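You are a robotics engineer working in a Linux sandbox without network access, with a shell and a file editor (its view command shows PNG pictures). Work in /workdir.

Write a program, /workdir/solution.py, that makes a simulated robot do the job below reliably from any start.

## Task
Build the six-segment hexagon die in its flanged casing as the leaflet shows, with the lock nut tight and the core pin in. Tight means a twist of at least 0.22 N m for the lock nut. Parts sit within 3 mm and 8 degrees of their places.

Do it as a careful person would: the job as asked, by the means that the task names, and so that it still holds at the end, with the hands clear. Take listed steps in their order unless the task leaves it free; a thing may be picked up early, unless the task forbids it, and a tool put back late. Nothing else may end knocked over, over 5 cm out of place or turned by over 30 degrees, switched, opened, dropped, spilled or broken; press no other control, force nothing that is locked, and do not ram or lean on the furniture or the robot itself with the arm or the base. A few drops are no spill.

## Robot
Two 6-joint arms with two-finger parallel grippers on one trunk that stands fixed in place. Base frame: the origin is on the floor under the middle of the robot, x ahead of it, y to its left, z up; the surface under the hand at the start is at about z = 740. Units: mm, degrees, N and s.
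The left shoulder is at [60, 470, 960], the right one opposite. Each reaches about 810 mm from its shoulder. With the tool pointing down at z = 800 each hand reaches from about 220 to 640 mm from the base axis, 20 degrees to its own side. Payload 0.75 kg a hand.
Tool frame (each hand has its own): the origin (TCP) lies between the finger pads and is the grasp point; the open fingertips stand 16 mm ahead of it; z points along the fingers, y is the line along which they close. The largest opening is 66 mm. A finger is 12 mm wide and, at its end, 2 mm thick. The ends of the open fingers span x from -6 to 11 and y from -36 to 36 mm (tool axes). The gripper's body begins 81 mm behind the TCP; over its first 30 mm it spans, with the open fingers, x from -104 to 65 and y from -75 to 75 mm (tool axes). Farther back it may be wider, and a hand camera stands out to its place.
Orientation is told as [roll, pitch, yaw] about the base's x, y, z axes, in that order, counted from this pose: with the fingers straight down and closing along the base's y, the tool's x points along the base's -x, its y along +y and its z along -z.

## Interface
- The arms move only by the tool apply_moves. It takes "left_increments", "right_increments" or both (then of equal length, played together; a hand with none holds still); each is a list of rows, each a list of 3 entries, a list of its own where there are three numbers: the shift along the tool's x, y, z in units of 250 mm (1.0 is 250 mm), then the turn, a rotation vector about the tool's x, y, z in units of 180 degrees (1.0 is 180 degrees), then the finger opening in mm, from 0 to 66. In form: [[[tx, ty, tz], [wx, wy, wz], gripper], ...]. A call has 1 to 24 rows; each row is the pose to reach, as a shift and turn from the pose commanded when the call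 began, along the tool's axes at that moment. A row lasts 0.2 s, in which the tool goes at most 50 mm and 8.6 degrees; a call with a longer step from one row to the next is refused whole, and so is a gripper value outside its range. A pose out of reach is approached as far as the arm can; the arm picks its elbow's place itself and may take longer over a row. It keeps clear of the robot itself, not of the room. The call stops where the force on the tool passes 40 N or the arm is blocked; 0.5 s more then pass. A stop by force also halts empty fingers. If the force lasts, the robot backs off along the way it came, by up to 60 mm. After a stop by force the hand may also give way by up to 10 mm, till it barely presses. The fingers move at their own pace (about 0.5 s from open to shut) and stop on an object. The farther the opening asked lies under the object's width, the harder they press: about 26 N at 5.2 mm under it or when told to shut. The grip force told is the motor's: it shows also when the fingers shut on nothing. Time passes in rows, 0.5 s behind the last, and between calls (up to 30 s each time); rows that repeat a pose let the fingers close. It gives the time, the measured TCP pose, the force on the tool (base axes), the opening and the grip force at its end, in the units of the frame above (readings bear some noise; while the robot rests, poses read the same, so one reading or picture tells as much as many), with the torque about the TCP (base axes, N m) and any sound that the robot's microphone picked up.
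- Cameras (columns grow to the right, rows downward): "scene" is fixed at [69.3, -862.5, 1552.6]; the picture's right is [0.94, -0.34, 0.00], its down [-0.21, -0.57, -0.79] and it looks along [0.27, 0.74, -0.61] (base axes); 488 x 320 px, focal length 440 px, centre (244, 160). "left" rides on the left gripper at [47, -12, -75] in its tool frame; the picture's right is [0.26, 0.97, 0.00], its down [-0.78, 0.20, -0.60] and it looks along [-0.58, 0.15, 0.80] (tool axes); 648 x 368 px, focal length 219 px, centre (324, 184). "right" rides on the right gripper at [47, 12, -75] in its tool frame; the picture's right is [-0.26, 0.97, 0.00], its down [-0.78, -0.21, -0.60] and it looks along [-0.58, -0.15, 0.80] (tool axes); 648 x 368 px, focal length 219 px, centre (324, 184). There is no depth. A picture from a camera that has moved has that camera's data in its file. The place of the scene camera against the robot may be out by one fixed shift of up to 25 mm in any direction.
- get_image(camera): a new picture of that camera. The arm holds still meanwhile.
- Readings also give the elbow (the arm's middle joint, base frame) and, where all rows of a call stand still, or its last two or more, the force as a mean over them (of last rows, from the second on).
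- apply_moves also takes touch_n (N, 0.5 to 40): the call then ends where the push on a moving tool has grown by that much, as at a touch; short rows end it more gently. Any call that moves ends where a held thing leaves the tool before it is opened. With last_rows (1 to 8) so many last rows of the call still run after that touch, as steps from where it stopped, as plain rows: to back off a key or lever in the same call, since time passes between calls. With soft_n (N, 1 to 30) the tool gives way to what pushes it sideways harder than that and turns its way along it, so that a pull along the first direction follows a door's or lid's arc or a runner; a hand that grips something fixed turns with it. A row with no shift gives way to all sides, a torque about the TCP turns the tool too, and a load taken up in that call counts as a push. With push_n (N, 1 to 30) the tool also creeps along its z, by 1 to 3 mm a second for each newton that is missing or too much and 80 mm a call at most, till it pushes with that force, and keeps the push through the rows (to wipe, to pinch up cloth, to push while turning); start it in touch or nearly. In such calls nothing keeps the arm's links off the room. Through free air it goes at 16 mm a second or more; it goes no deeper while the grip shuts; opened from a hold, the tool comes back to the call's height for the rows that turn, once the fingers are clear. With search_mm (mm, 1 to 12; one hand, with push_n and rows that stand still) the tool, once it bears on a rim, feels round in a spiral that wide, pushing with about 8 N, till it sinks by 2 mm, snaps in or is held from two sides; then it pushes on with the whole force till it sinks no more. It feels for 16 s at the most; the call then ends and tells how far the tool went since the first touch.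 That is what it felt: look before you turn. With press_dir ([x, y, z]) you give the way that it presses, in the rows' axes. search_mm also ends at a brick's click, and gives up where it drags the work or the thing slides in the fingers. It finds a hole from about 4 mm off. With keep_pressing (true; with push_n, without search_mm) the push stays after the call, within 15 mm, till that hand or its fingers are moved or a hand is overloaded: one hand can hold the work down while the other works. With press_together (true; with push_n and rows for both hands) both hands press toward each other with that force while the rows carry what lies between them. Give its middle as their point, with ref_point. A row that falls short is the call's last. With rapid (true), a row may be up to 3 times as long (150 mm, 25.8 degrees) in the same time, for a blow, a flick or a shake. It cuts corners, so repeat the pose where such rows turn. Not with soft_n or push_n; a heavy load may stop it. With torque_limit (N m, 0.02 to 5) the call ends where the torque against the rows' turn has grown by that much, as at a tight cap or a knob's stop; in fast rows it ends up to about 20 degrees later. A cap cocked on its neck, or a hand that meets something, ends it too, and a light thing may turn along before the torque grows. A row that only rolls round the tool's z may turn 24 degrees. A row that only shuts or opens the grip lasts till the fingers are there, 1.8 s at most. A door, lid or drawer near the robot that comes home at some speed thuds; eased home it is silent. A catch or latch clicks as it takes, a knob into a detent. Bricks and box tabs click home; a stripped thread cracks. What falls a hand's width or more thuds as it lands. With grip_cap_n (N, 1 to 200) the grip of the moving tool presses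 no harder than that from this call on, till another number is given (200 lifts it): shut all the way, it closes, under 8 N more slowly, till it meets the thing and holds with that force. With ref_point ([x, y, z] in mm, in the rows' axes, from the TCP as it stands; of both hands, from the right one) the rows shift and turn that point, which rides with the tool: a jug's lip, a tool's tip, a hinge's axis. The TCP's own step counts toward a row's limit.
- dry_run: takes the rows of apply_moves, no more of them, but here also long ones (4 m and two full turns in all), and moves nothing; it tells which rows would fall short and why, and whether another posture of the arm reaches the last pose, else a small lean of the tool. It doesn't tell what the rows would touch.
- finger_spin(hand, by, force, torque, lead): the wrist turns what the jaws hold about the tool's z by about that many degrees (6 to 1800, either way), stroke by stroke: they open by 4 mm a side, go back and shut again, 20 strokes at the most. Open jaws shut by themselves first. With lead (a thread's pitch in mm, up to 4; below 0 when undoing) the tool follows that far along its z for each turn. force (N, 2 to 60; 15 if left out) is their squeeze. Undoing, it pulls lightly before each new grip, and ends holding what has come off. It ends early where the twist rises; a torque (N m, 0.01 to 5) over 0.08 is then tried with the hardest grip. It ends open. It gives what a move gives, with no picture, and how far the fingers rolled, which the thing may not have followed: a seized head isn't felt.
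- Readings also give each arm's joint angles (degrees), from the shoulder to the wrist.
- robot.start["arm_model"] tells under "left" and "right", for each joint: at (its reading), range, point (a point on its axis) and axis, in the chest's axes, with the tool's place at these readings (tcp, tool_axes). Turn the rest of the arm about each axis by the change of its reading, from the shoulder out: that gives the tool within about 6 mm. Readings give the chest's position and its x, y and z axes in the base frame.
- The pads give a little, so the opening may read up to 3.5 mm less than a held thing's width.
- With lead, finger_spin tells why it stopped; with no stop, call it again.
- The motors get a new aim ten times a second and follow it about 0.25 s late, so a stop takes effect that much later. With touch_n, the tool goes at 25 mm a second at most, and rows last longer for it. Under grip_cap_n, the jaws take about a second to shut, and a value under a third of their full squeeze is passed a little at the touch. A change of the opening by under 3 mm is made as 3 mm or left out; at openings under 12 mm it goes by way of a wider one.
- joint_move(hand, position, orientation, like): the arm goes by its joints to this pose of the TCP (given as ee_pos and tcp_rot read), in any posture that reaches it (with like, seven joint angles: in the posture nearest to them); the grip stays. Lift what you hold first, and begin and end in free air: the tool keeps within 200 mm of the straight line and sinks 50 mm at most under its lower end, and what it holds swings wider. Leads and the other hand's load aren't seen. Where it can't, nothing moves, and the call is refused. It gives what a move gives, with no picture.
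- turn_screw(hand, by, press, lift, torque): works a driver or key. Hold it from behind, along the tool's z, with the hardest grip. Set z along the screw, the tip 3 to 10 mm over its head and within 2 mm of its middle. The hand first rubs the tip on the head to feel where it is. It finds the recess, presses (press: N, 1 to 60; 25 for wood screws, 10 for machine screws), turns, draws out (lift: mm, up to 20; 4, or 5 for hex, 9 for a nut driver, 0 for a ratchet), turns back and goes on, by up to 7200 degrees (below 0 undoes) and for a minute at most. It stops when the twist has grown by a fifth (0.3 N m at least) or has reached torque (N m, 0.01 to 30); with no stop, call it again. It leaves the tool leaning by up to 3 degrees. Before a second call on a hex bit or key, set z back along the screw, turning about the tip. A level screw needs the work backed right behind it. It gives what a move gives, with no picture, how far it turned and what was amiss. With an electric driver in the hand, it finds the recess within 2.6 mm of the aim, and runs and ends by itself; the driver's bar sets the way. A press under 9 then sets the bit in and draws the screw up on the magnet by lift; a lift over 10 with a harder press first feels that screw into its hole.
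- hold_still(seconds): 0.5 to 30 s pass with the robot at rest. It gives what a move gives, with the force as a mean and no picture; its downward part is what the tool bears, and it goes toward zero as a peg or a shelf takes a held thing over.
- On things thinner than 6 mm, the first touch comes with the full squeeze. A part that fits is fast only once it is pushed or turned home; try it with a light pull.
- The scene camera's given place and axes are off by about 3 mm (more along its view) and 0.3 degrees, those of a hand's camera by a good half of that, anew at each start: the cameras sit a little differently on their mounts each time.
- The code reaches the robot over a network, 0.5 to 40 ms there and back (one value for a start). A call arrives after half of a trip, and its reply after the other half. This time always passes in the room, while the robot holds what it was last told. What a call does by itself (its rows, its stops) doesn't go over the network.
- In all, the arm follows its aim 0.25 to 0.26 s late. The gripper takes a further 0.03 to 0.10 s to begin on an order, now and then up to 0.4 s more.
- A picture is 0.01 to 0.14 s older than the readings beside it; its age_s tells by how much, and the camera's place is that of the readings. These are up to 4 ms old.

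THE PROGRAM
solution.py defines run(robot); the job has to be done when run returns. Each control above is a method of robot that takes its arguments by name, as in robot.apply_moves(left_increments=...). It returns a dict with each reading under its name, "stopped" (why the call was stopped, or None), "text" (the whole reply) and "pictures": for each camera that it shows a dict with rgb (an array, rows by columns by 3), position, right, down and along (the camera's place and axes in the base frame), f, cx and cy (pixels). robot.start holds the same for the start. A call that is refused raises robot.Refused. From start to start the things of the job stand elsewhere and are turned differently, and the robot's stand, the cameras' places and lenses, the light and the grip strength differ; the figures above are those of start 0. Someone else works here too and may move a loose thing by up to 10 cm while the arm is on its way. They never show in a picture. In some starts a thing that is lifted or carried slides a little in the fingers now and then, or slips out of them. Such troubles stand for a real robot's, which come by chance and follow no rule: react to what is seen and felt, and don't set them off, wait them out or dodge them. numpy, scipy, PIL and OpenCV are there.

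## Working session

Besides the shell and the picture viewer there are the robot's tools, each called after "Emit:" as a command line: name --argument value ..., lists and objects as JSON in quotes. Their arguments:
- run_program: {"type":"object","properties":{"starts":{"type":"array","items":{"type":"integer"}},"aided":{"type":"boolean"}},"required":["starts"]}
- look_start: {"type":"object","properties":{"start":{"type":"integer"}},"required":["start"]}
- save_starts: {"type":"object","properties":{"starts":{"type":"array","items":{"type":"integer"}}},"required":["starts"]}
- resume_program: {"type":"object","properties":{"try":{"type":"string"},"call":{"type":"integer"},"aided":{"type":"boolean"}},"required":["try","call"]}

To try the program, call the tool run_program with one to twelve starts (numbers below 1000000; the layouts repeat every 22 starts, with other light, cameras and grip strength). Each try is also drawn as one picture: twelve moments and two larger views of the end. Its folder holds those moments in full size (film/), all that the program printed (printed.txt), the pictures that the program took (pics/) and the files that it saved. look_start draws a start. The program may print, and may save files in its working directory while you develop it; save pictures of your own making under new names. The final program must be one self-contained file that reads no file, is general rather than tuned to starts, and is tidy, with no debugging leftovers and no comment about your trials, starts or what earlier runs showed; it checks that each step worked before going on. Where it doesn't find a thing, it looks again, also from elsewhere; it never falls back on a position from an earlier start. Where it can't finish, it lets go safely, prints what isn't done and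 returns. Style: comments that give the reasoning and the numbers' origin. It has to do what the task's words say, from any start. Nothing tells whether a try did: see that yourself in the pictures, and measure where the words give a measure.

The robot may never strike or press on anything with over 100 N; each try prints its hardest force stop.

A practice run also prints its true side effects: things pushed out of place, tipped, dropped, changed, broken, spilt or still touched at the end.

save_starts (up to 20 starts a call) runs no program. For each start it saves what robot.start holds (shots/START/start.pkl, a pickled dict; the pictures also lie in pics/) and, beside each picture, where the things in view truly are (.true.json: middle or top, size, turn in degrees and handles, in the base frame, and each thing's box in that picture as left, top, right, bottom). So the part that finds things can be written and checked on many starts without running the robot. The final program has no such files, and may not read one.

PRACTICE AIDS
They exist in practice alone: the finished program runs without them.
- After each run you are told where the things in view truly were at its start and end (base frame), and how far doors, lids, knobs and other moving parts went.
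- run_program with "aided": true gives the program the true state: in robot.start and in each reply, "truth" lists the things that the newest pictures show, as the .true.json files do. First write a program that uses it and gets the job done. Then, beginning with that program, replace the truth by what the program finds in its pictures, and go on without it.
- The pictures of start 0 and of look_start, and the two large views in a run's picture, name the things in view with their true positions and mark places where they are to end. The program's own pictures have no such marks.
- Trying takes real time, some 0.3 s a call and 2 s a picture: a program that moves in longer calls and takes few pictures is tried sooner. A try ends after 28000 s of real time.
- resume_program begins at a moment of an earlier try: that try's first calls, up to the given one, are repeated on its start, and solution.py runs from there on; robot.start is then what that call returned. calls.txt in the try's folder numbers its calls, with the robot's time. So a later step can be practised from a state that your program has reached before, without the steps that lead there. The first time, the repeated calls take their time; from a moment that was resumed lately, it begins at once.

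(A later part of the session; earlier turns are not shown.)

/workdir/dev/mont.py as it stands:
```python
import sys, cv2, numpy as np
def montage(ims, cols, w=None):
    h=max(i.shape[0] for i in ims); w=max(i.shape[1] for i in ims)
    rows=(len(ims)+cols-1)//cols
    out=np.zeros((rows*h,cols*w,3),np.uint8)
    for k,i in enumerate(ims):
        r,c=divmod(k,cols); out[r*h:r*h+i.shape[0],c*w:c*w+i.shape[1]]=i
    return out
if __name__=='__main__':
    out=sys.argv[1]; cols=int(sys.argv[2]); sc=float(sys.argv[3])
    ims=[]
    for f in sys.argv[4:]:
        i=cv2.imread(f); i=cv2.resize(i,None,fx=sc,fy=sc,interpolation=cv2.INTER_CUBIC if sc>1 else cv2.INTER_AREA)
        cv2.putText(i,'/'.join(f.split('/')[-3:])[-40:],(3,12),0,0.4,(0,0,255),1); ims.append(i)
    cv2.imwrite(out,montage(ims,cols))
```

```bash
cd /workdir; ls; wc -l src/*.py dev/*.py; cat src/10_base.py src/20_arm.py
```

```text
dev
pics
runs
shots
solution.py
src
start0
v
   88 src/10_base.py
  205 src/20_arm.py
  119 src/30_shapes.py
  150 src/40_view.py
  169 src/50_scene.py
   84 src/55_search.py
   13 dev/an1.py
   14 dev/an2.py
   31 dev/an3.py
   54 dev/an4.py
   16 dev/an5.py
   10 dev/an6.py
   32 dev/an7.py
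   51 dev/an8.py
   24 dev/an9.py
   29 dev/base0.py
   49 dev/base1.py
   20 dev/blob0.py
    9 dev/crop.py
   27 dev/exp1.py
   23 dev/exp2.py
   29 dev/kin.py
    6 dev/layouts.py
   20 dev/lib.py
   15 dev/mont.py
   16 dev/plot.py
  188 dev/vis0.py
 1491 total
"""Builds the six-segment hexagon die: casing, ejector, segments, clamp ring, lock nut, core pin.

Units are mm and degrees; poses are 4 x 4 matrices, in the base frame unless said otherwise.
"""
import copy

import cv2
import numpy as np
from scipy.ndimage import maximum_filter
from scipy.optimize import least_squares
from scipy.spatial.transform import Rotation

TABLE = 740.0                       # height of the bench, from the robot's description
UP = np.array([0.0, 0.0, 1.0])
DOWN = np.diag([-1.0, 1.0, -1.0])   # the tool's axes at roll = pitch = yaw = 0
RAD = np.pi / 180
norm = np.linalg.norm


class Trouble(Exception):
    """A step did not work; the caller may try it again."""


class Lost(Trouble):
    """The part has left the fingers."""


# ---------------------------------------------------------------------------- geometry

def rot(vector):
    return Rotation.from_rotvec(np.asarray(vector, float) * RAD).as_matrix()


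def rotvec(R):
    return Rotation.from_matrix(R).as_rotvec() / RAD


def about(axis, angle):
    """Turn about the x, y or z axis (0, 1, 2)."""
    c, s = np.cos(angle * RAD), np.sin(angle * RAD)
    i, j = (axis + 1) % 3, (axis + 2) % 3
    R = np.eye(3)
    R[i, i], R[i, j], R[j, i], R[j, j] = c, -s, s, c
    return R


def pose(p=(0, 0, 0), R=None):
    T = np.eye(4)
    T[:3, 3] = p
    if R is not None:
        T[:3, :3] = R
    return T


def inverse(T):
    return pose(-T[:3, :3].T @ T[:3, 3], T[:3, :3].T)


def apply(T, points):
    return np.asarray(points, float) @ T[:3, :3].T + T[:3, 3]


def step_pose(x):
    """The pose of a shift x[:3] and a rotation vector x[3:]."""
    return pose(x[:3], rot(x[3:]))


def pose_step(T):
    return np.r_[T[:3, 3], rotvec(T[:3, :3])]


def raised(T, height):
    return pose(height * UP) @ T


def wrap(angle, period=360.0):
    return (angle + period / 2) % period - period / 2


def heading(vector):
    return np.arctan2(vector[1], vector[0]) / RAD


def tool_axes(yaw, lean=0.0):
    """Fingers down and turned by yaw; lean swings them about their closing line, ahead if positive."""
    return about(2, yaw) @ about(1, -lean) @ DOWN


# ---------------------------------------------------------------------------- the arms

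LINK_TO_TOOL = np.array([[0.0, 0, 1], [0, 1, 0], [-1, 0, 0]])
UPPER_ARM_KINK = 11.31              # the elbow stands 60 mm ahead of the 300 mm upper arm
# How far the true arm may differ from its readings (one standard deviation): six joint offsets,
# the shoulder's shift and tilt, two link lengths, the droop of three joints per metre of lever,
# and the hand's shift and turn.
ARM_SPREAD = np.array([2, 2, 2, 4, 3, 2, 6, 6, 6, .4, .4, 2, 2, 1.5, 1.5, 1, 2, 2, 2, .3, .3, .3])


class Arm:
    """One arm: its kinematics, what has been learned about their errors, and its moves.

    Joint friction acts as a dead band: a joint comes to rest `slack` short of its aim, around
    a `sag` that gravity sets. Every aim is corrected for both.
    """

    def __init__(self, robot, name):
        self.robot, self.name = robot, name
        self.side = 1 if name == "left" else -1
        model = robot.start["arm_model"][name]
        points = np.array(model["point"])
        self.shoulder = points[1] + robot.start["chest position"]
        self.links = (norm(points[3] - points[1]), norm(points[5] - points[3]),
                      norm(model["tcp"] - points[5]))
        self.limits = np.array(model["range"])[[0, 1, 3, 4, 5, 6]]
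        self.errors, self.wobble = np.zeros(len(ARM_SPREAD)), np.zeros(6)
        self.slack = np.array([.2, .6, .4, .15, .15, .35])
        self.sag = np.zeros(6)
        self.grip = 66.0
        self.q = np.array(model["at"])[[0, 1, 3, 4, 5, 6]] * [-self.side, 1, 1, -self.side, 1, -self.side]
        self.read(robot.start)
        self.aim = self.q.copy()
        camera = robot.start["pictures"][name]
        self.mount = inverse(self.forward(self.q)) @ camera_pose(camera)

    # -- kinematics; the left arm's mirrored joints are counted like the right arm's

    def forward(self, q, stretch=(0, 0)):
        upper, fore, hand = self.links
        a, b = (q[1] + UPPER_ARM_KINK) * RAD, (q[1] + q[2]) * RAD
        upper, fore = upper + stretch[0], fore + stretch[1]
        waist = about(2, q[0])
        wrist = waist @ [upper * np.sin(a) + fore * np.sin(b), 0, upper * np.cos(a) + fore * np.cos(b)]
        R = waist @ about(1, q[1] + q[2] - 90) @ about(0, q[3]) @ about(1, q[4]) @ about(0, q[5])
        return pose(self.shoulder + wrist + hand * R[:, 0], R @ LINK_TO_TOOL)

    def stretch(self, T):
        """Distance from the shoulder to the wrist."""
        return norm(T[:3, 3] - self.links[2] * T[:3, 2] - self.shoulder)

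    def solve(self, T):
        """Joint angles for a pose, elbow up; beyond reach the arm just points there."""
        upper, fore, hand = self.links
        w = T[:3, 3] - hand * T[:3, 2] - self.shoulder
        bend = np.arccos(np.clip((w @ w - upper ** 2 - fore ** 2) / (2 * upper * fore), -1, 1))
        a = np.arctan2(norm(w[:2]), w[2]) - np.arctan2(fore * np.sin(bend), upper + fore * np.cos(bend))
        q = [heading(w), a / RAD - UPPER_ARM_KINK, bend / RAD + UPPER_ARM_KINK]
        R = (about(2, q[0]) @ about(1, q[1] + q[2] - 90)).T @ T[:3, :3] @ LINK_TO_TOOL.T
        return np.array(q + [np.arctan2(R[1, 0], -R[2, 0]) / RAD, np.arccos(np.clip(R[0, 0], -1, 1)) / RAD,
                             np.arctan2(R[0, 1], R[0, 2]) / RAD])

    def true_pose(self, q=None, errors=None, wobble=None):
        """Where the tool truly is at these joint readings."""
        q = self.q if q is None else q
        e = self.errors if errors is None else errors
        lever = np.sin(np.array([q[1] + UPPER_ARM_KINK, q[1] + q[2], q[1] + q[2] + q[4]]) * RAD) * self.links
        bent = q + e[:6]
        bent[[1, 2, 4]] += e[13:16] * np.cumsum(lever[::-1])[::-1] / 1000
        T = self.forward(bent, e[11:13])
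        tilt = about(0, e[9]) @ about(1, e[10])
        T = pose(self.shoulder + e[6:9] + tilt @ (T[:3, 3] - self.shoulder), tilt @ T[:3, :3])
        e = e[16:22] + (self.wobble if wobble is None else wobble)
        return T @ pose(e[:3], about(0, e[3]) @ about(1, e[4]) @ about(2, e[5]))

    def joints_for(self, T):
        """The readings at which the tool truly is at T, or None if the arm can't work there."""
        asked = T
        for _ in range(6):
            q = self.solve(asked)
            # The last 12 mm of reach are left for the sag and the dead band.
            if self.stretch(asked) > self.links[0] + self.links[1] - (12 if _ else -15):
                return None
            asked = self.forward(q) @ inverse(self.true_pose(q)) @ T
        inside = np.all(q > self.limits[:, 0] + 5) and np.all(q < self.limits[:, 1] - [5, 2, 5, 5, 5, 5])
        return q if inside and q[4] > 12 else None

    # -- moves

    def read(self, reply):
        self.reply = reply
        R = Rotation.from_euler("xyz", reply[self.name + "_tcp_rot"], degrees=True).as_matrix() @ DOWN
        q = self.solve(pose(reply[self.name + "_ee_pos"], R))
        self.q = self.q + wrap(q - self.q)
        self.q[5] = -self.side * reply[self.name + "_joint angles"][6] + wrap(
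            q[5] + self.side * reply[self.name + "_joint angles"][6])
        self.opening = reply[self.name + "_opening"]

    def resync(self):
        """Give the arm a known aim again, where it stands; needed after a call that changed the aim."""
        self.aim = self.q - self.sag
        T = self.forward(self.aim)
        angles = Rotation.from_matrix(T[:3, :3] @ DOWN).as_euler("xyz", degrees=True)
        try:
            self.read(self.robot.joint_move(hand=self.name, position=T[:3, 3].tolist(), orientation=angles.tolist()))
        except self.robot.Refused:
            pass                    # The aim is then off by the dead band at most, which `sag` takes up.

    def send(self, aims, **options):
        """Play these joint aims, one to a row; a step too long for a row is split."""
        poses, last = [], self.aim
        for aim in aims:
            step = pose_step(inverse(self.forward(last)) @ self.forward(aim))
            n = int(max(norm(step[:3]) / 46, norm(step[3:]) / 8.2)) + 1
            poses += [self.forward(last + (aim - last) * (k + 1) / n) for k in range(n)]
            last = aim
        origin = self.forward(self.aim)
        for i in range(0, len(poses), 20):      # 20 rows turn by less than half a circle
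            steps = [pose_step(inverse(origin) @ T) for T in poses[i:i + 20]]
            rows = [[(s[:3] / 250).tolist(), (s[3:] / 180).tolist(), float(self.grip)] for s in steps]
            reply = self.robot.apply_moves(**{self.name + "_increments": rows}, **options)
            self.read(reply)
            origin = poses[i + len(rows) - 1]
            if reply["stopped"] or "short by" in reply["text"]:
                self.resync()
                raise Trouble("the %s arm's move ended early (%s)" % (self.name, reply["stopped"] or "fell short"))
        self.aim = last

    def follow(self, path, hold=1):
        """Lead the joints through these readings, each aim set beyond its dead band."""
        start, last, aims = self.q, self.q, []
        aim, way = self.aim, np.zeros(6)
        for q in path:
            moving = np.abs(q - last) > .01
            way = np.where(moving, np.sign(q - last), way)
            aim = np.where(moving, q - self.sag + way * self.slack, aim)
            last = np.where(moving, q, last)
            aims.append(aim)
        self.send(aims + [aim] * hold)
        slid = (np.abs(self.q - start) > .12) & (way != 0)
        self.sag = np.where(slid, self.q - self.aim + way * self.slack, self.sag)

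    def move(self, T, speed=200.0):
        """Go straight to the true pose T, easing out so that the joints don't coast."""
        goal = self.joints_for(T)
        if goal is None:
            raise Trouble("out of the %s arm's reach" % self.name)
        A, B = self.forward(self.q), self.forward(goal)
        swing = np.arccos(np.clip(A[:3, 2] @ B[:3, 2], -1, 1)) / RAD
        roll = abs((goal - self.q) @ [-1, 0, 0, 0, 0, 1])
        rows = max(norm(B[:3, 3] - A[:3, 3]) / (.2 * speed), np.hypot(swing, roll) / 7.5)
        n = 3
        while True:
            pace = np.minimum(np.minimum(.5 * np.arange(1, n + 1), .06 * np.arange(n, 0, -1) ** 2), 1)
            if pace.sum() >= rows:
                break
            n += 1
        path = []
        for f in np.cumsum(pace) / pace.sum():
            # The roll is led as a joint, so it never takes the way through its end stop.
            z = (1 - f) * A[:3, 2] + f * B[:3, 2]
            z /= norm(z)
            y = np.cross(z, [1, 0, 0]) if abs(z[0]) < .8 else np.cross(z, [0, 1, 0])
            y /= norm(y)
            q = self.solve(pose((1 - f) * A[:3, 3] + f * B[:3, 3], np.c_[np.cross(y, z), y, z]))
            q[5] = (1 - f) * self.q[5] + f * goal[5]
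            path.append(q)
        self.follow(path)

    def settle(self, T, within=.3, tries=5):
        """Creep to T. The last millimetre is left to the wrist and the shoulder, which step finest."""
        for _ in range(tries):
            now = self.true_pose()
            miss = np.r_[T[:3, 3] - now[:3, 3], rotvec(T[:3, :3] @ now[:3, :3].T)]
            if norm(miss[:2]) < within and abs(miss[2]) < 1.5 * within and norm(miss[3:]) < .4 + within:
                return
            J = np.array([pose_step(pose(-now[:3, 3]) @ self.true_pose(self.q + d) @ inverse(now) @ pose(now[:3, 3]))
                          for d in np.eye(6) * .1]).T / .1
            step = np.linalg.solve(J, miss)
            few = np.zeros(6)
            few[[1, 3, 4, 5]] = np.linalg.solve(J[np.ix_([0, 1, 2, 5], [1, 3, 4, 5])], miss[[0, 1, 2, 5]])
            if norm((miss - J @ few)[3:]) < .35 + within / 2:
                step = few
            step[np.abs(step) < [.02, .025, .04, .035, .035, .15]] = 0
            self.follow([self.q + step * f for f in (.3, .7, 1)])

    def feel_friction(self):
        """Rock all joints slowly to and fro: where they lag behind tells their dead band and sag."""
        centre, lag = self.aim, []
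        for start, end in ((0, -1.6), (-1.6, 1.6), (1.6, -1.6)):
            self.send([centre + start + (end - start) * f for f in (.25, .5, .7, .82, .91, .97, 1, 1)])
            lag.append(self.q - self.aim)
        self.slack = np.clip((lag[2] - lag[1]) / 2, .03, 1.3)
        self.sag = (lag[2] + lag[1]) / 2

    def fingers(self, opening):
        self.grip = opening
        self.send([self.aim] * 4)


def camera_pose(picture):
    axes = np.c_[picture["right"], picture["down"], picture["along"]]
    return pose(picture["position"], Rotation.from_matrix(axes).as_matrix())
```

```bash
cd /workdir; cat src/30_shapes.py src/40_view.py
```

```text
# ---------------------------------------------------------------------------- shapes

def polygon(corners, radius, first=0.0):
    angles = (first + np.arange(corners) * 360 / corners) * RAD
    return radius * np.c_[np.cos(angles), np.sin(angles)]


def circle(diameter):
    return polygon(48, diameter / 2)


def hexagon(across_flats):
    return polygon(6, across_flats / np.sqrt(3), 30)


def oblong(x, y):
    return np.array([[-x, -y], [x, -y], [x, y], [-x, y]]) / 2


def level(outline, z):
    return np.c_[outline, np.full(len(outline), float(z))]


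class Shape:
    """A part as a camera sees it: points along its edges, and convex cells that may hide them.

    `solids` and `hollows` are stacks of (height, outline); the origin is the middle of the foot.
    The shape looks the same after a turn by `period`.
    """

    def __init__(self, solids, hollows=(), period=360):
        self.period, self.cells, self.views, edges = period, [], {}, []
        for stack, sign in [(s, 1) for s in solids] + [(h, -1) for h in hollows]:
            rims = [level(outline, z) for z, outline in stack]
            for rim in rims:
                edges += [(a, b, 0 * a, 0 * a) for a, b in zip(rim, np.roll(rim, -1, 0))]
            for low, high in zip(rims, rims[1:]):
                faces = np.cross(np.roll(low, -1, 0) - low, high - low)
                faces /= norm(faces, axis=1)[:, None]
                self.cells.append((np.r_[faces, [-UP, UP]], np.r_[(faces * low).sum(1), -low[0, 2], high[0, 2]], sign))
                for a, b, m, n in zip(low, high, faces, np.roll(faces, 1, 0)):
                    smooth = m @ n > .97        # such an edge shows only as part of the outline
                    edges.append((a, b, m * smooth, n * smooth))
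        rows = []
        for a, b, m, n in edges:
            count = int(round(norm(b - a) / 1.3)) or int(a[2] == b[2])
            rows += [(a + (b - a) * (k + .5) / count, (b - a) / count, m, n) for k in range(count)]
        self.points, self.tangents, self.faces, self.next_faces = np.array(rows).transpose(1, 0, 2)
        self.hull = np.concatenate([level(outline, z) for stack in solids for z, outline in stack])
        self.height = self.hull[:, 2].max()
        self.middle = (self.hull.min(0) + self.hull.max(0)) / 2
        self.radius = norm(self.hull - self.middle, axis=1).max()

    def hides(self, points, eye):
        """Whether the lines from these points to the eye pass through the material."""
        rays, inside = eye - points, 0
        for faces, offsets, sign in self.cells:
            rate = rays @ faces.T
            reach = (offsets - points @ faces.T) / np.where(np.abs(rate) < 1e-9, 1e-9, rate)
            leave = np.where(rate > -1e-9, reach, 1).min(1, initial=1)
            enter = np.where(rate > -1e-9, 0, reach).max(1, initial=0)
            inside = inside + sign * np.maximum(leave - enter, 0)
        return inside * norm(rays, axis=1) > .4

    def edges(self, eye):
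        """The edge points and their tangents that are in sight of the eye."""
        rays = eye - self.points
        i = np.flatnonzero((rays * self.faces).sum(1) * (rays * self.next_faces).sum(1) <= 0)
        i = i[~self.hides(self.points[i], eye)]
        return self.points[i], self.tangents[i]

    def sketch(self, eye):
        """About 60 of those points, remembered for each direction of view."""
        way = (eye - self.middle) / norm(eye - self.middle)
        key = tuple(np.rint(way * 8))
        if key not in self.views:
            points, tangents = self.edges(self.middle + 250 * np.array(key) / norm(key))
            weight = np.cumsum(norm(np.cross(tangents, way), axis=1))
            i = np.unique(np.searchsorted(weight, (np.arange(60) + .5) / 60 * weight[-1]))
            self.views[key] = points[i], tangents[i]
        return self.views[key]


def wedge(inner, outer):
    """A segment's section between two distances from the die's axis, which lies along its -x."""
    half = np.array([inner, outer]) * np.tan(30 * RAD) - .3
    return np.array([[inner, -half[0]], [outer, -half[1]], [outer, half[1]], [inner, half[0]]]) - [SEGMENT_SEAT, 0]


# The parts' sizes were measured in the hand cameras' pictures.
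SEGMENT_SEAT = 12.9                 # from the die's axis to the middle of a seated segment
HOLE_FLOOR, POCKET_FLOOR, BOSS_TOP = 7.0, 22.0, 34.0
FLANGE_END = polygon(72, 46, 2.5)[np.abs(polygon(72, 46, 2.5)[:, 1]) < 28]
FLANGE = np.r_[FLANGE_END, oblong(71.4, 58)]
FLANGE = FLANGE[np.argsort(np.arctan2(FLANGE[:, 1], FLANGE[:, 0]))]
SHAPES = {
    "casing": Shape([[(0, FLANGE), (22, FLANGE)], [(22, circle(50)), (33, circle(50)), (BOSS_TOP, circle(48.4))]],
                    [[(POCKET_FLOOR, hexagon(38.4)), (31.5, hexagon(38.4)), (BOSS_TOP, hexagon(40.4))],
                     [(HOLE_FLOOR, hexagon(13.8)), (20, hexagon(13.8)), (POCKET_FLOOR, hexagon(15.4))]], 180),
    "ejector": Shape([[(0, hexagon(13)), (38, hexagon(13))]], [[(10, circle(6.4)), (38, circle(6.4))]], 60),
    "segment": Shape([[(0, wedge(6.9, 18.9)), (28, wedge(6.9, 18.9))]]),
    "ring": Shape([[(0, circle(49)), (16, circle(49))]],
                  [[(0, hexagon(38.6)), (13.5, hexagon(38.6)), (16, hexagon(40.6))]], 60),
    "nut": Shape([[(0, circle(58)), (30, circle(58))]],
                 [[(0, circle(51)), (26, circle(51))], [(26, circle(25)), (30, circle(25))]], 0),
    "pin": Shape([[(0, circle(6)), (53, circle(6))], [(53, circle(12)), (66, circle(12))]], period=0),
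    "block": Shape([[(0, oblong(98, 56)), (26, oblong(98, 56))]], period=180),
}

# A finger in the tool frame, its pad at y = 0 and its back towards +y: a wedge, and a bulge at its root.
FINGER = np.array([[-.9, -.2, 16.1], [8.4, -.2, 16.1], [-.9, 2.6, 16.1], [8.4, 2.6, 16.1],
                   [-27.8, 7.0, -60], [24.2, 7.0, -60], [24.2, 34.4, -60], [-27.8, 34.4, -60]])
FINGER_ROOT = np.array([[x, y, z] for x in (-26, 23) for y, z in ((8, -45), (8, -75), (50, -75), (46, -48), (36, -38), (26, -38))], float)


def on_finger(points, side, opening):
    return (points + [0, opening / 2, 0]) * [1, side, 1]


# ---------------------------------------------------------------------------- pictures

class View:
    """A hand camera's picture, and the arm's readings at that time."""

    def __init__(self, arm, picture):
        self.arm, self.q, self.opening = arm, arm.q.copy(), arm.opening
        self.wobble = np.zeros(6)       # the hand's pose beyond what the arm's errors explain
        self.f, self.centre = picture["f"], np.array([picture["cx"], picture["cy"]]) - .5
        self.take(picture["rgb"])
        self.update()
        self.cover()

    def take(self, rgb):
        self.rgb, self.size = rgb, np.array(rgb.shape[1::-1])
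        # The root evens out the grain, and lets edges on dark parts count.
        self.tone = cv2.GaussianBlur(16 * np.sqrt(rgb.astype(np.float32) + 6), (0, 0), .6)

    def cover(self):
        """Marks the pixels that the fingers take up, and the picture's rim."""
        self.covered, self.marks = np.zeros(self.rgb.shape[:2], np.uint8), None
        for side in (1, -1):
            for hull in (FINGER, FINGER_ROOT):
                pixels = self.pixels(apply(inverse(self.arm.mount), on_finger(hull, side, self.opening)))
                cv2.fillConvexPoly(self.covered, cv2.convexHull(np.rint(pixels).astype(np.int32)), 1)
        self.covered = cv2.dilate(self.covered, np.ones((5, 5), np.uint8))
        self.covered[[0, 1, 2, -3, -2, -1]] = self.covered[:, [0, 1, 2, -3, -2, -1]] = 1

    def update(self):
        self.tool = self.arm.true_pose(self.q, wobble=self.wobble)
        self.T = self.tool @ self.arm.mount

    def pixels(self, points):
        """Projects points given in the camera's frame."""
        return points[..., :2] / np.maximum(points[..., 2:], 1) * self.f + self.centre

    def at(self, pixels):
        """Index of these pixels in the picture; those outside fall on its rim, which is covered."""
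        i = np.rint(np.clip(pixels, 0, self.size - 1)).astype(int)
        return i[..., 1], i[..., 0]

    def spot(self, points):
        return self.at(self.pixels(apply(inverse(self.T), points)))

    def sees(self, points, within=480):
        return (self.covered[self.spot(points)] == 0) & (norm(points - self.T[:3, 3], axis=-1) < within)

    def project_edges(self, points, tangents):
        """Pixels, normals and lengths in the picture of edge points given in the camera's frame."""
        pixels = self.pixels(points)
        along = self.pixels(points + tangents / 2) - self.pixels(points - tangents / 2)
        length = norm(along, axis=-1) + 1e-9
        return pixels, along[..., ::-1] * [1, -1] / length[..., None], length

    def crossings(self, pixels, normals, reach):
        """Along each normal, the offsets of the picture's edges and their weights (0 to 1)."""
        offsets = np.arange(-reach - 1, reach + 1.01, .5)
        profile = 0
        for shift, share in ((-1.3, .3), (0, .4), (1.3, .3)):
            line = (pixels + shift * normals[:, ::-1] * [-1, 1])[:, None] + normals[:, None] * offsets[:, None]
            profile = profile + share * cv2.remap(self.tone, line.astype(np.float32), None, cv2.INTER_CUBIC,
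                                                  borderMode=cv2.BORDER_REPLICATE)
        slope = norm(profile[:, 2:] - profile[:, :-2], axis=2)
        a, b, c = slope[:, :-2], slope[:, 1:-1], slope[:, 2:]
        peak = (b > a) & (b >= c)
        return (offsets[2:-2] + .25 * peak * (a - c) / np.minimum(a - 2 * b + c, -1e-6),
                peak * b * b / (b * b + 12 ** 2))       # grain alone gives slopes of about 4

    def edge_marks(self):
        """For eight directions, how much more of an edge runs that way at each pixel than the other ways."""
        if self.marks is None:
            soft = cv2.GaussianBlur(self.tone, (0, 0), .7)
            dx, dy = cv2.Sobel(soft, -1, 1, 0) / 8, cv2.Sobel(soft, -1, 0, 1) / 8
            xx, xy, yy = (dx * dx).sum(2), (dx * dy).sum(2), (dy * dy).sum(2)
            turns = np.arange(8, dtype=np.float32)[:, None, None] * np.pi / 4
            across = np.maximum((xx - yy) * np.cos(turns) + 2 * xy * np.sin(turns), 0)
            marks = across / (xx + yy + 8 ** 2)
            self.marks = ((marks - .5 * marks.mean(0)) * (self.covered == 0)).astype(np.float16)
            self.near_edges = cv2.blur(marks.max(0) * (self.covered == 0), (17, 17)) > .1
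        return self.marks

    def busy(self):
        """The pixels that have edges within a part's width."""
        self.edge_marks()
        return self.near_edges

    def hues(self):
        """Green over red and green over blue, as logarithms, and the logarithm of the brightness."""
        logs = np.log(cv2.GaussianBlur(self.rgb.astype(np.float32), (0, 0), 1) + 8)
        return logs[..., 1] - logs[..., 0], logs[..., 1] - logs[..., 2], logs.mean(2)

    def mat(self):
        """The pixels of the green mat: large smooth patches of the picture's usual green."""
        red, blue, light = self.hues()
        slope = np.hypot(cv2.Sobel(light, -1, 1, 0), cv2.Sobel(light, -1, 0, 1)) / 8
        green = (red > .08) & (blue > 0) & (slope < .01) & (light > 4) & (self.covered == 0)
        if green.sum() < 1000:
            return np.zeros_like(green)
        usual = np.median(red[green]), np.median(blue[green])
        like = (np.hypot(red - usual[0], blue - usual[1]) < .6 * np.hypot(usual[0], usual[1] / 2)) & (slope < .035)
        like &= self.covered == 0
        _, labels, stats, _ = cv2.connectedComponentsWithStats(like.astype(np.uint8), connectivity=4)
        return (stats[:, cv2.CC_STAT_AREA] > 1000)[labels] & like

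    def islands(self):
        """Rays (in the camera's frame) to whatever stands free on the mat, and its solid angles."""
        things = cv2.erode((~self.mat() | (self.covered > 0)).astype(np.uint8), np.ones((3, 3), np.uint8))
        count, labels, stats, middles = cv2.connectedComponentsWithStats(things)
        keep = np.setdiff1d(np.flatnonzero(stats[:, cv2.CC_STAT_AREA] > 30), np.r_[0, labels[self.covered > 0]])
        rays = np.c_[(middles[keep] - self.centre) / self.f, np.ones(len(keep))]
        length = norm(rays, axis=1)
        return rays / length[:, None], stats[keep, cv2.CC_STAT_AREA] / self.f ** 2 / length ** 3


def ground(T, rays, height=TABLE):
    """Where a camera's rays meet a level plane."""
    rays = rays @ T[:3, :3].T
    return T[:3, 3] + rays * ((height - T[2, 3]) / np.minimum(rays[..., 2:], -.05))


def fit_mount(arm, views):
    """Finds how the camera sits on the hand, from the outline of the open fingers.

    In the median of the views the fingers stay sharp and the room behind them is wiped out.
    """
    view = copy.copy(views[0])
    view.take(np.median([v.rgb for v in views], axis=0))
    points, tangents = [], []
    for side in (1, -1):
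        corners = on_finger(FINGER, side, view.opening)
        for a, b, shares in ((3, 6, (.04, .5)), (0, 4, (.04, .5)), (0, 1, (.2, .8))):
            tangents += [(corners[b] - corners[a]) / norm(corners[b] - corners[a])] * 14
            points += [corners[a] + (corners[b] - corners[a]) * f for f in np.linspace(*shares, 14)]

    def outline(x):
        T = inverse(arm.mount @ step_pose(x * [1.3, 1.3, 1.3, .1, .1, .1]))
        return view.project_edges(apply(T, points), tangents @ T[:3, :3].T)[:2]

    x = np.zeros(6)
    for reach in (12, 7, 4, 2):
        pixels, normals = outline(x)
        offsets, strengths = view.crossings(pixels, normals, reach)
        goal = pixels + normals * offsets[np.arange(len(pixels)), strengths.argmax(1), None]
        x = least_squares(lambda x: np.r_[np.arcsinh(((outline(x)[0] - goal) * normals).sum(1) / .3) / 2, x], x).x
    arm.mount = arm.mount @ step_pose(x * [1.3, 1.3, 1.3, .1, .1, .1])
    for view in views:
        view.update()
        view.cover()
```

```bash
cd /workdir; cat src/50_scene.py src/55_search.py; cat dev/lib.py; cat dev/exp1.py; cat /tmp/a.py
```

```text
# ---------------------------------------------------------------------------- where things are

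WOBBLE = np.array([.6, .6, .6, .15, .15, .15])      # of a hand's pose, from picture to picture
MISFIT = np.array([.15, .15, .15, .3, .3, .3])      # of a part's pose, however sharp the picture
ON_TABLE = np.array([4, 4, .1, .02, .02, 8])


def adjoint(T):
    """Turns a small step in the frame T into one in the frame that T is given in."""
    R, p = T[:3, :3], T[:3, 3]
    return np.block([[R, np.cross(p, R.T).T * RAD], [np.zeros((3, 3)), R]])


class Thing:
    """A part, with its pose relative to what carries it: the table (None), an arm or another part."""

    def __init__(self, kind, local, parent=None, shape=None):
        self.kind, self.local, self.parent = kind, local, parent
        self.shape = shape or SHAPES[kind]
        self.index = None               # of its pose among the scene's unknowns

    def pose(self, view=None):
        if self.parent is None:
            return self.local
        if isinstance(self.parent, Thing):
            return self.parent.pose(view) @ self.local
        return (view.tool if view and view.arm is self.parent else self.parent.true_pose()) @ self.local

    def middle(self, view=None):
        return apply(self.pose(view), self.shape.middle)


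class Scene:
    """One running estimate of the arms' errors and the parts' poses, with their joint covariance.

    A picture tells where a part's edges lie against the camera. The same parts seen from many
    postures thus tell the arms' errors too, which reach 35 mm at the fingertips.
    """

    def __init__(self, arms):
        self.arms, self.things = arms, []
        self.cov = np.diag(np.tile(ARM_SPREAD, len(arms)) ** 2)
        self.index = dict(zip(arms, np.arange(len(self.cov)).reshape(len(arms), -1)))

    def add(self, thing, spread=ON_TABLE):
        self.things.append(thing)
        thing.index = len(self.cov) + np.arange(6)
        self.cov = np.pad(self.cov, (0, 6))
        self.put(thing, thing.local, thing.parent, spread)
        return thing

    def put(self, thing, local, parent=None, spread=ON_TABLE):
        """Starts a thing's estimate afresh."""
        thing.local, thing.parent = local, parent
        self.cov[thing.index] = self.cov[:, thing.index] = 0
        self.cov[thing.index, thing.index] = np.asarray(spread, float) ** 2

    def edges(self, view, thing, others=()):
        """The thing's edge points that the view should show, in the thing's frame and in the picture."""
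        T = inverse(view.T) @ thing.pose(view)
        points, tangents = thing.shape.edges(inverse(T)[:3, 3])
        seen = apply(T, points)
        pixels, normals, length = view.project_edges(seen, tangents @ T[:3, :3].T)
        i = np.flatnonzero((seen[:, 2] > 20) & (view.covered[view.at(pixels)] == 0))
        middle = apply(T, thing.shape.middle)
        for other in others:
            back = inverse(other.pose(view)) @ view.T
            aside = norm(np.cross(apply(inverse(back), other.shape.middle), middle)) / norm(middle)
            if other is not thing and len(i) and aside < other.shape.radius + thing.shape.radius:
                i = i[~other.shape.hides(apply(back, seen[i]), back[:3, 3])]
        return T, points[i], pixels[i], normals[i], length[i]

    def adjust(self, views, things, widths=(2.5, 1.8, 1.3, 1, .7, .7)):
        """Fits the things' edges to the pictures. Each edge point is drawn to the picture's edges
        near it, within a width (in pixels) that narrows round by round."""
        n, errors = len(self.cov), len(ARM_SPREAD)
        prior = np.diag(np.r_[np.zeros(n), np.tile(WOBBLE ** -2, len(views))])
        prior[:n, :n] = np.linalg.inv(self.cov)
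        total = np.zeros(len(prior))
        by_errors = [np.array([pose_step(inverse(v.tool) @ v.arm.true_pose(v.q, v.arm.errors + d, v.wobble))
                               for d in np.eye(errors) * .1]).T / .1 for v in views]
        for width in widths:
            fits = []
            for k, view in enumerate(views):
                for thing in things:
                    if isinstance(thing.parent, Arm) and thing.parent is not view.arm:
                        continue
                    if not 20 < apply(inverse(view.T), thing.middle(view))[2] < 450:
                        continue
                    T, points, pixels, normals, length = self.edges(view, thing, self.things)
                    if len(points) < 8:
                        continue
                    M = np.zeros((6, len(prior)))       # how the unknowns move the thing against the camera
                    M[:, thing.index] = np.eye(6)
                    if isinstance(thing.parent, Thing):
                        M[:, thing.parent.index] = adjoint(inverse(thing.local))
                    if thing.parent is not view.arm:
                        by_tool = -adjoint(inverse(thing.pose(view)) @ view.tool)
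                        M[:, self.index[view.arm]] = by_tool @ by_errors[k]
                        M[:, n + 6 * k:n + 6 * k + 6] = by_tool
                    outward = (normals * (pixels - view.centre)).sum(1) / view.f
                    push = np.c_[normals, -outward] * view.f / apply(T, points)[:, 2:] @ T[:3, :3]
                    J = np.c_[push, np.cross(points, push) * RAD]
                    # Points count as independent, and good to 0.6 px, from 3 px apart.
                    fits.append((M, J, np.minimum(length / 3, 1) / .6 ** 2,
                                 *view.crossings(pixels, normals, np.ceil(2.5 * width + 1))))
            step = np.zeros(len(prior))
            for _ in range(4):
                H, g = prior.copy(), -prior @ total
                for M, J, share, offsets, strengths in fits:
                    pull = strengths * np.exp(-.5 * ((offsets - (J @ (M @ step))[:, None]) / width) ** 2)
                    weight = share * pull.sum(1) / (pull.sum(1) + .25)
                    goal = (pull * offsets).sum(1) / (pull.sum(1) + 1e-9)
                    h = (J.T * weight) @ J
                    soften = M.T @ np.linalg.inv(np.eye(6) + h * MISFIT ** 2)
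                    H += soften @ h @ M
                    g += soften @ ((J.T * weight) @ goal)
                step = np.linalg.solve(H, g)
            total += step
            for arm in self.arms:
                arm.errors = arm.errors + step[self.index[arm]]
            for thing in self.things:
                thing.local = thing.local @ step_pose(step[thing.index])
            for k, view in enumerate(views):
                view.wobble += step[n + 6 * k:n + 6 * k + 6]
                view.update()
        self.cov = np.linalg.inv(H)[:n, :n]
        self.cov = (self.cov + self.cov.T) / 2

    def rough_out(self, views):
        """A first estimate of the arms' errors: those at which the pictures agree on where the
        islands on the mat lie. Their middles are about 14 mm above it."""
        islands = [view.islands() for view in views]
        spread = np.tile(ARM_SPREAD[:9], (len(self.arms), 1))

        def places(x):
            errors = dict(zip(self.arms, np.pad(x.reshape(spread.shape) * spread, ((0, 0), (0, len(ARM_SPREAD) - 9)))))
            return [ground(v.arm.true_pose(v.q, errors[v.arm]) @ v.arm.mount, rays, TABLE + 14)
                    for v, (rays, _) in zip(views, islands)]

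        x = np.zeros(spread.size)
        for apart, within in ((75, 14), (25, 9), (0, 9), (0, 6)):
            spots, pairs = places(x), []
            distances = [norm(p - v.T[:3, 3], axis=1) for p, v in zip(spots, views)]
            sizes = [np.log(d * np.sqrt(area)) for d, (_, area) in zip(distances, islands)]
            for a in range(len(views)):
                for b in range(a):
                    gaps = spots[a][:, None] - spots[b]
                    i, j = np.nonzero((np.abs(sizes[a][:, None] - sizes[b]) < .35) & (norm(gaps, axis=2) < apart + within)
                                      & (distances[a][:, None] < 450) & (distances[b] < 450))
                    if apart and len(i):        # keep the largest group of pairs with one gap in common
                        alike = norm(gaps[i, j][:, None] - gaps[i, j], axis=2) < within
                        best = alike[alike.sum(1).argmax()]
                        best &= best.sum() > (2 if apart > 30 else 1)
                        i, j = i[best], j[best]
                    pairs.append((a, i, b, j))

            def misses(x):
                spots = places(x)
                return np.concatenate([(spots[a][i] - spots[b][j])[:, :2].ravel() / 4 for a, i, b, j in pairs])

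            # The misses are weighed robustly, the prior is not.
            x = least_squares(lambda x: np.r_[np.arcsinh(misses(x)), x], x, diff_step=None, max_nfev=15).x
        for arm, errors in zip(self.arms, x.reshape(spread.shape) * spread):
            arm.errors[:9] = errors
        for view in views:
            view.update()


# ---------------------------------------------------------------------------- finding parts

BENCH = np.array([[200.0, -440.0], [720.0, 520.0]])     # where a part within the arms' reach can be
BRASS = ("ejector", "pin")
PIN_FOOT = 6.0                      # the pin's hole in the block ends so far above the table


def standing(x, y, yaw):
    return pose([x, y, TABLE], about(2, yaw))


def match(views, shape, poses, shifts, above=0.0):
    """How well the views show the shape at each pose, moved by each shift; 0.25 and more is good.

    Only edges `above` the table count. Few visible edges lower the score.
    """
    total, count = np.zeros((2, len(poses), len(shifts)), np.float32)
    for view in views:
        middle = apply(poses[0], shape.middle) + shifts.mean(0)
        distance = norm(middle - view.T[:3, 3])
        if distance > 480 or not view.sees(middle + np.r_[shifts[::7] - shifts.mean(0), np.eye(3) * shape.radius,
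                                                           -np.eye(3) * shape.radius], 600).any():
            continue
        to_camera, marks = inverse(view.T), view.edge_marks()
        moves = (shifts @ to_camera[:3, :3].T).astype(np.float32)[:, None]
        share = min(1, (300 / distance) ** 2)
        for k, T in enumerate(poses):
            points, tangents = shape.sketch(apply(inverse(T), view.T[:3, 3] - shifts.mean(0)))
            high = apply(T, points)[:, 2] > TABLE + above - 1
            T = to_camera @ T
            points = apply(T, points[high])
            normals = view.project_edges(points + moves.mean(0), tangents[high] @ T[:3, :3].T)[1]
            way = np.rint(np.arctan2(normals[:, 1], normals[:, 0]) * 8 / np.pi).astype(int) % 8
            rows, columns = view.at(view.pixels(points.astype(np.float32) + moves))
            total[k] += share * marks[way, rows, columns].sum(1, dtype=np.float32)
            count[k] += share * (view.covered[rows, columns] == 0).sum(1)
    return total / (count + 25)


def grid(low, high, step):
    """Shifts over a level rectangle."""
    x, y = np.meshgrid(np.arange(low[0], high[0] + 1e-6, step), np.arange(low[1], high[1] + 1e-6, step), indexing="ij")
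    return np.stack([x, y, 0 * x], -1)


def turns(shape, step):
    return np.arange(0, max(shape.period, 1), step)


def sweep(views, shape, rest, low, high, above=0.0, keep=4):
    """The best matches (score, pose) of a shape, posed as `rest` on the table, within a rectangle."""
    spots = grid(low, high, 2.5)
    yaws = turns(shape, 20 if shape.radius < 20 else 10) if rest[2, 2] > .99 else np.arange(0, 360, 12)
    poses = [standing(0, 0, yaw) @ rest for yaw in yaws]
    # Only where the views show some edges is it worth trying the shape.
    middles = spots + apply(poses[0], shape.middle)[2] * UP
    busy, seen = np.zeros((2,) + spots.shape[:2])
    for view in views:
        near = view.sees(middles)
        busy += near * view.busy()[view.spot(middles)]
        seen += near
    worth = maximum_filter(busy > .5 * seen, 3 if shape.radius < 25 else 13)
    scores = np.zeros((len(poses),) + worth.shape, np.float32)
    for i in range(0, worth.shape[0], 20):
        for j in range(0, worth.shape[1], 20):
            a, b = np.nonzero(worth[i:i + 20, j:j + 20])
            if len(a):
                scores[:, a + i, b + j] = match(views, shape, poses, spots[a + i, b + j], above)
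    best = scores.max(0)
    peaks = np.argwhere((best == maximum_filter(best, 9)) & (best > .08))
    peaks = sorted(peaks.tolist(), key=lambda p: -best[p[0], p[1]])[:keep]
    return [refine(views, shape, pose(spots[i, j]) @ poses[scores[:, i, j].argmax()], 2.5, 12, above) for i, j in peaks]


def refine(views, shape, T, reach, turn, above=0.0):
    """The best match (score, pose) within `reach` and `turn` of T."""
    shifts = grid([-reach] * 2, [reach] * 2, .8 if reach < 5 else 1.25).reshape(-1, 3)
    yaws = np.arange(-turn, turn + 1, 4) if shape.period or T[2, 2] < .99 else [0]
    poses = [pose(T[:3, 3], about(2, yaw) @ T[:3, :3]) for yaw in yaws]
    scores = match(views, shape, poses, shifts, above)
    k, i = np.unravel_index(scores.argmax(), scores.shape)
    return scores[k, i], pose(shifts[i]) @ poses[k]
import sys,pickle,json,glob,time; sys.path.insert(0,'/workdir/dev')
for _f in sorted(glob.glob('/workdir/src/*.py')): exec(compile(open(_f).read(),_f,'exec'))
from mont import montage
np.set_printoptions(precision=2,suppress=True,linewidth=220,floatmode='fixed',sign=' ')
NAMES={'flanged casing':'casing','hex ejector':'ejector','carbide segment':'segment','clamp ring':'ring','lock nut':'nut','core pin':'pin','pin block':'block'}
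def truth(s):
    out={}
    for f in glob.glob(f'/workdir/shots/{s%22}/pics/*.true.json'):
        for t in json.load(open(f))['things']: out[(t['name'],*t['centre'])]=t
    return [(NAMES.get(t['name'],t['name']),np.array(t['centre']),t['yaw'],t['tilt']) for t in out.values()]
def survey(s):
    st,LOG=pickle.load(open(glob.glob(f'/workdir/runs/*_start{s}/survey.pkl')[0],'rb'))
    class R: start=st
    arms={n:Arm(R,n) for n in ('left','right')}; views=[]
    for n,tag,pic,q,o in LOG:
        arms[n].q=q; arms[n].opening=o; views.append(View(arms[n],pic))
    return R,list(arms.values()),views
def ortho(v,im=None,box=(150,800,-550,600),sc=1.5,z=740):
    X,Y=np.meshgrid(np.arange(box[1],box[0],-sc),np.arange(box[3],box[2],-sc),indexing='ij'); P=np.stack([X,Y,X*0+z],-1)
    return (v.rgb[:,:,::-1] if im is None else im)[v.spot(P)],v.sees(P)
import pickle
def run(robot):
    arms=[Arm(robot,'left'),Arm(robot,'right')]; LOG=[]; out=open('log.txt','w')
    np.set_printoptions(precision=2,suppress=True,linewidth=200)
    def pic(a,tag):
        r=robot.get_image(camera=a.name); LOG.append((a.name,tag,r['pictures'][a.name],a.q.copy(),a.opening))
    park=lambda a: a.move(pose([260,a.side*430,1000],tool_axes(0)))
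    for a in arms:
        a.resync(); park(a)
    for a in arms:
        s=a.side
        for i,(x,y,z,yaw,lean) in enumerate([(290,230,950,0,-5),(390,220,950,0,0),(490,170,940,0,12),(440,260,930,80,0),(420,150,930,-80,0),(380,50,920,-70,8),(330,60,900,-20,5)]):
            a.move(pose([x,s*y,z],tool_axes(s*yaw,lean))); pic(a,'survey')
        a.move(pose([330,0,850],tool_axes(-s*40))); a.feel_friction(); print(a.name,'slack',a.slack,'sag',a.sag,file=out)
        if robot.start['pictures']['scene']['position'][1]<0:
            rng=np.random.default_rng(0)
            for i in range(12):
                T=pose(np.array([330,0,850])+rng.normal(size=3)*(1 if i%3 else 8),tool_axes(-s*40)); 
                if i%3==0: a.move(T)
                E=[]
                for k in range(5):
                    E.append((a.true_pose()[:3,3]-T[:3,3])); c=a.reply['clock']; a.settle(T,tries=1)
                    if a.reply['clock']==c: break
                print(i,*E,rotvec(a.true_pose()[:3,:3]@T[:3,:3].T),file=out)
        park(a)
    st={k:v for k,v in robot.start.items()}
    pickle.dump((st,LOG),open('log.pkl','wb'))
exec(open('/workdir/dev/lib.py').read())
for s in map(int,sys.argv[1:]):
    R,arms,views=survey(s); sc=Scene(arms)
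    for a in arms: fit_mount(a,[v for v in views if v.arm is a])
    sc.rough_out(views)
    TR=truth(s); tr=np.array([t[1] for t in TR])
    P=np.concatenate([ground(v.T,v.islands()[0],754) for v in views]); d=P[:,None,:2]-tr[:,:2]; d=d[np.arange(len(P)),norm(d,axis=2).argmin(1)]; m=np.median(d,0)
    print(s,arms[0].mount[:3,3],arms[1].mount[:3,3],m,'%.1f'%np.median(norm(d-m,axis=1)))
    for k,sh in SHAPES.items():
        t=time.time(); f=sweep(views,sh,pose([0,0,6 if k=='pin' else 0]),*BENCH,26 if k=='pin' else 0,keep=9 if k=='segment' else 3); msg=''
        for q,T in sorted(f,key=lambda x:-x[0]):
            d=norm(tr[:,:2]+m-T[:2,3],axis=1); j=d.argmin(); msg+=' %.2f'%q+('*' if d[j]<8 and TR[j][0]==k else '('+(TR[j][0][-7:] if d[j]<25 else '%d,%d'%tuple(T[:2,3]))+')')
        print('   ',k,'%.1fs'%(time.time()-t),msg)
```

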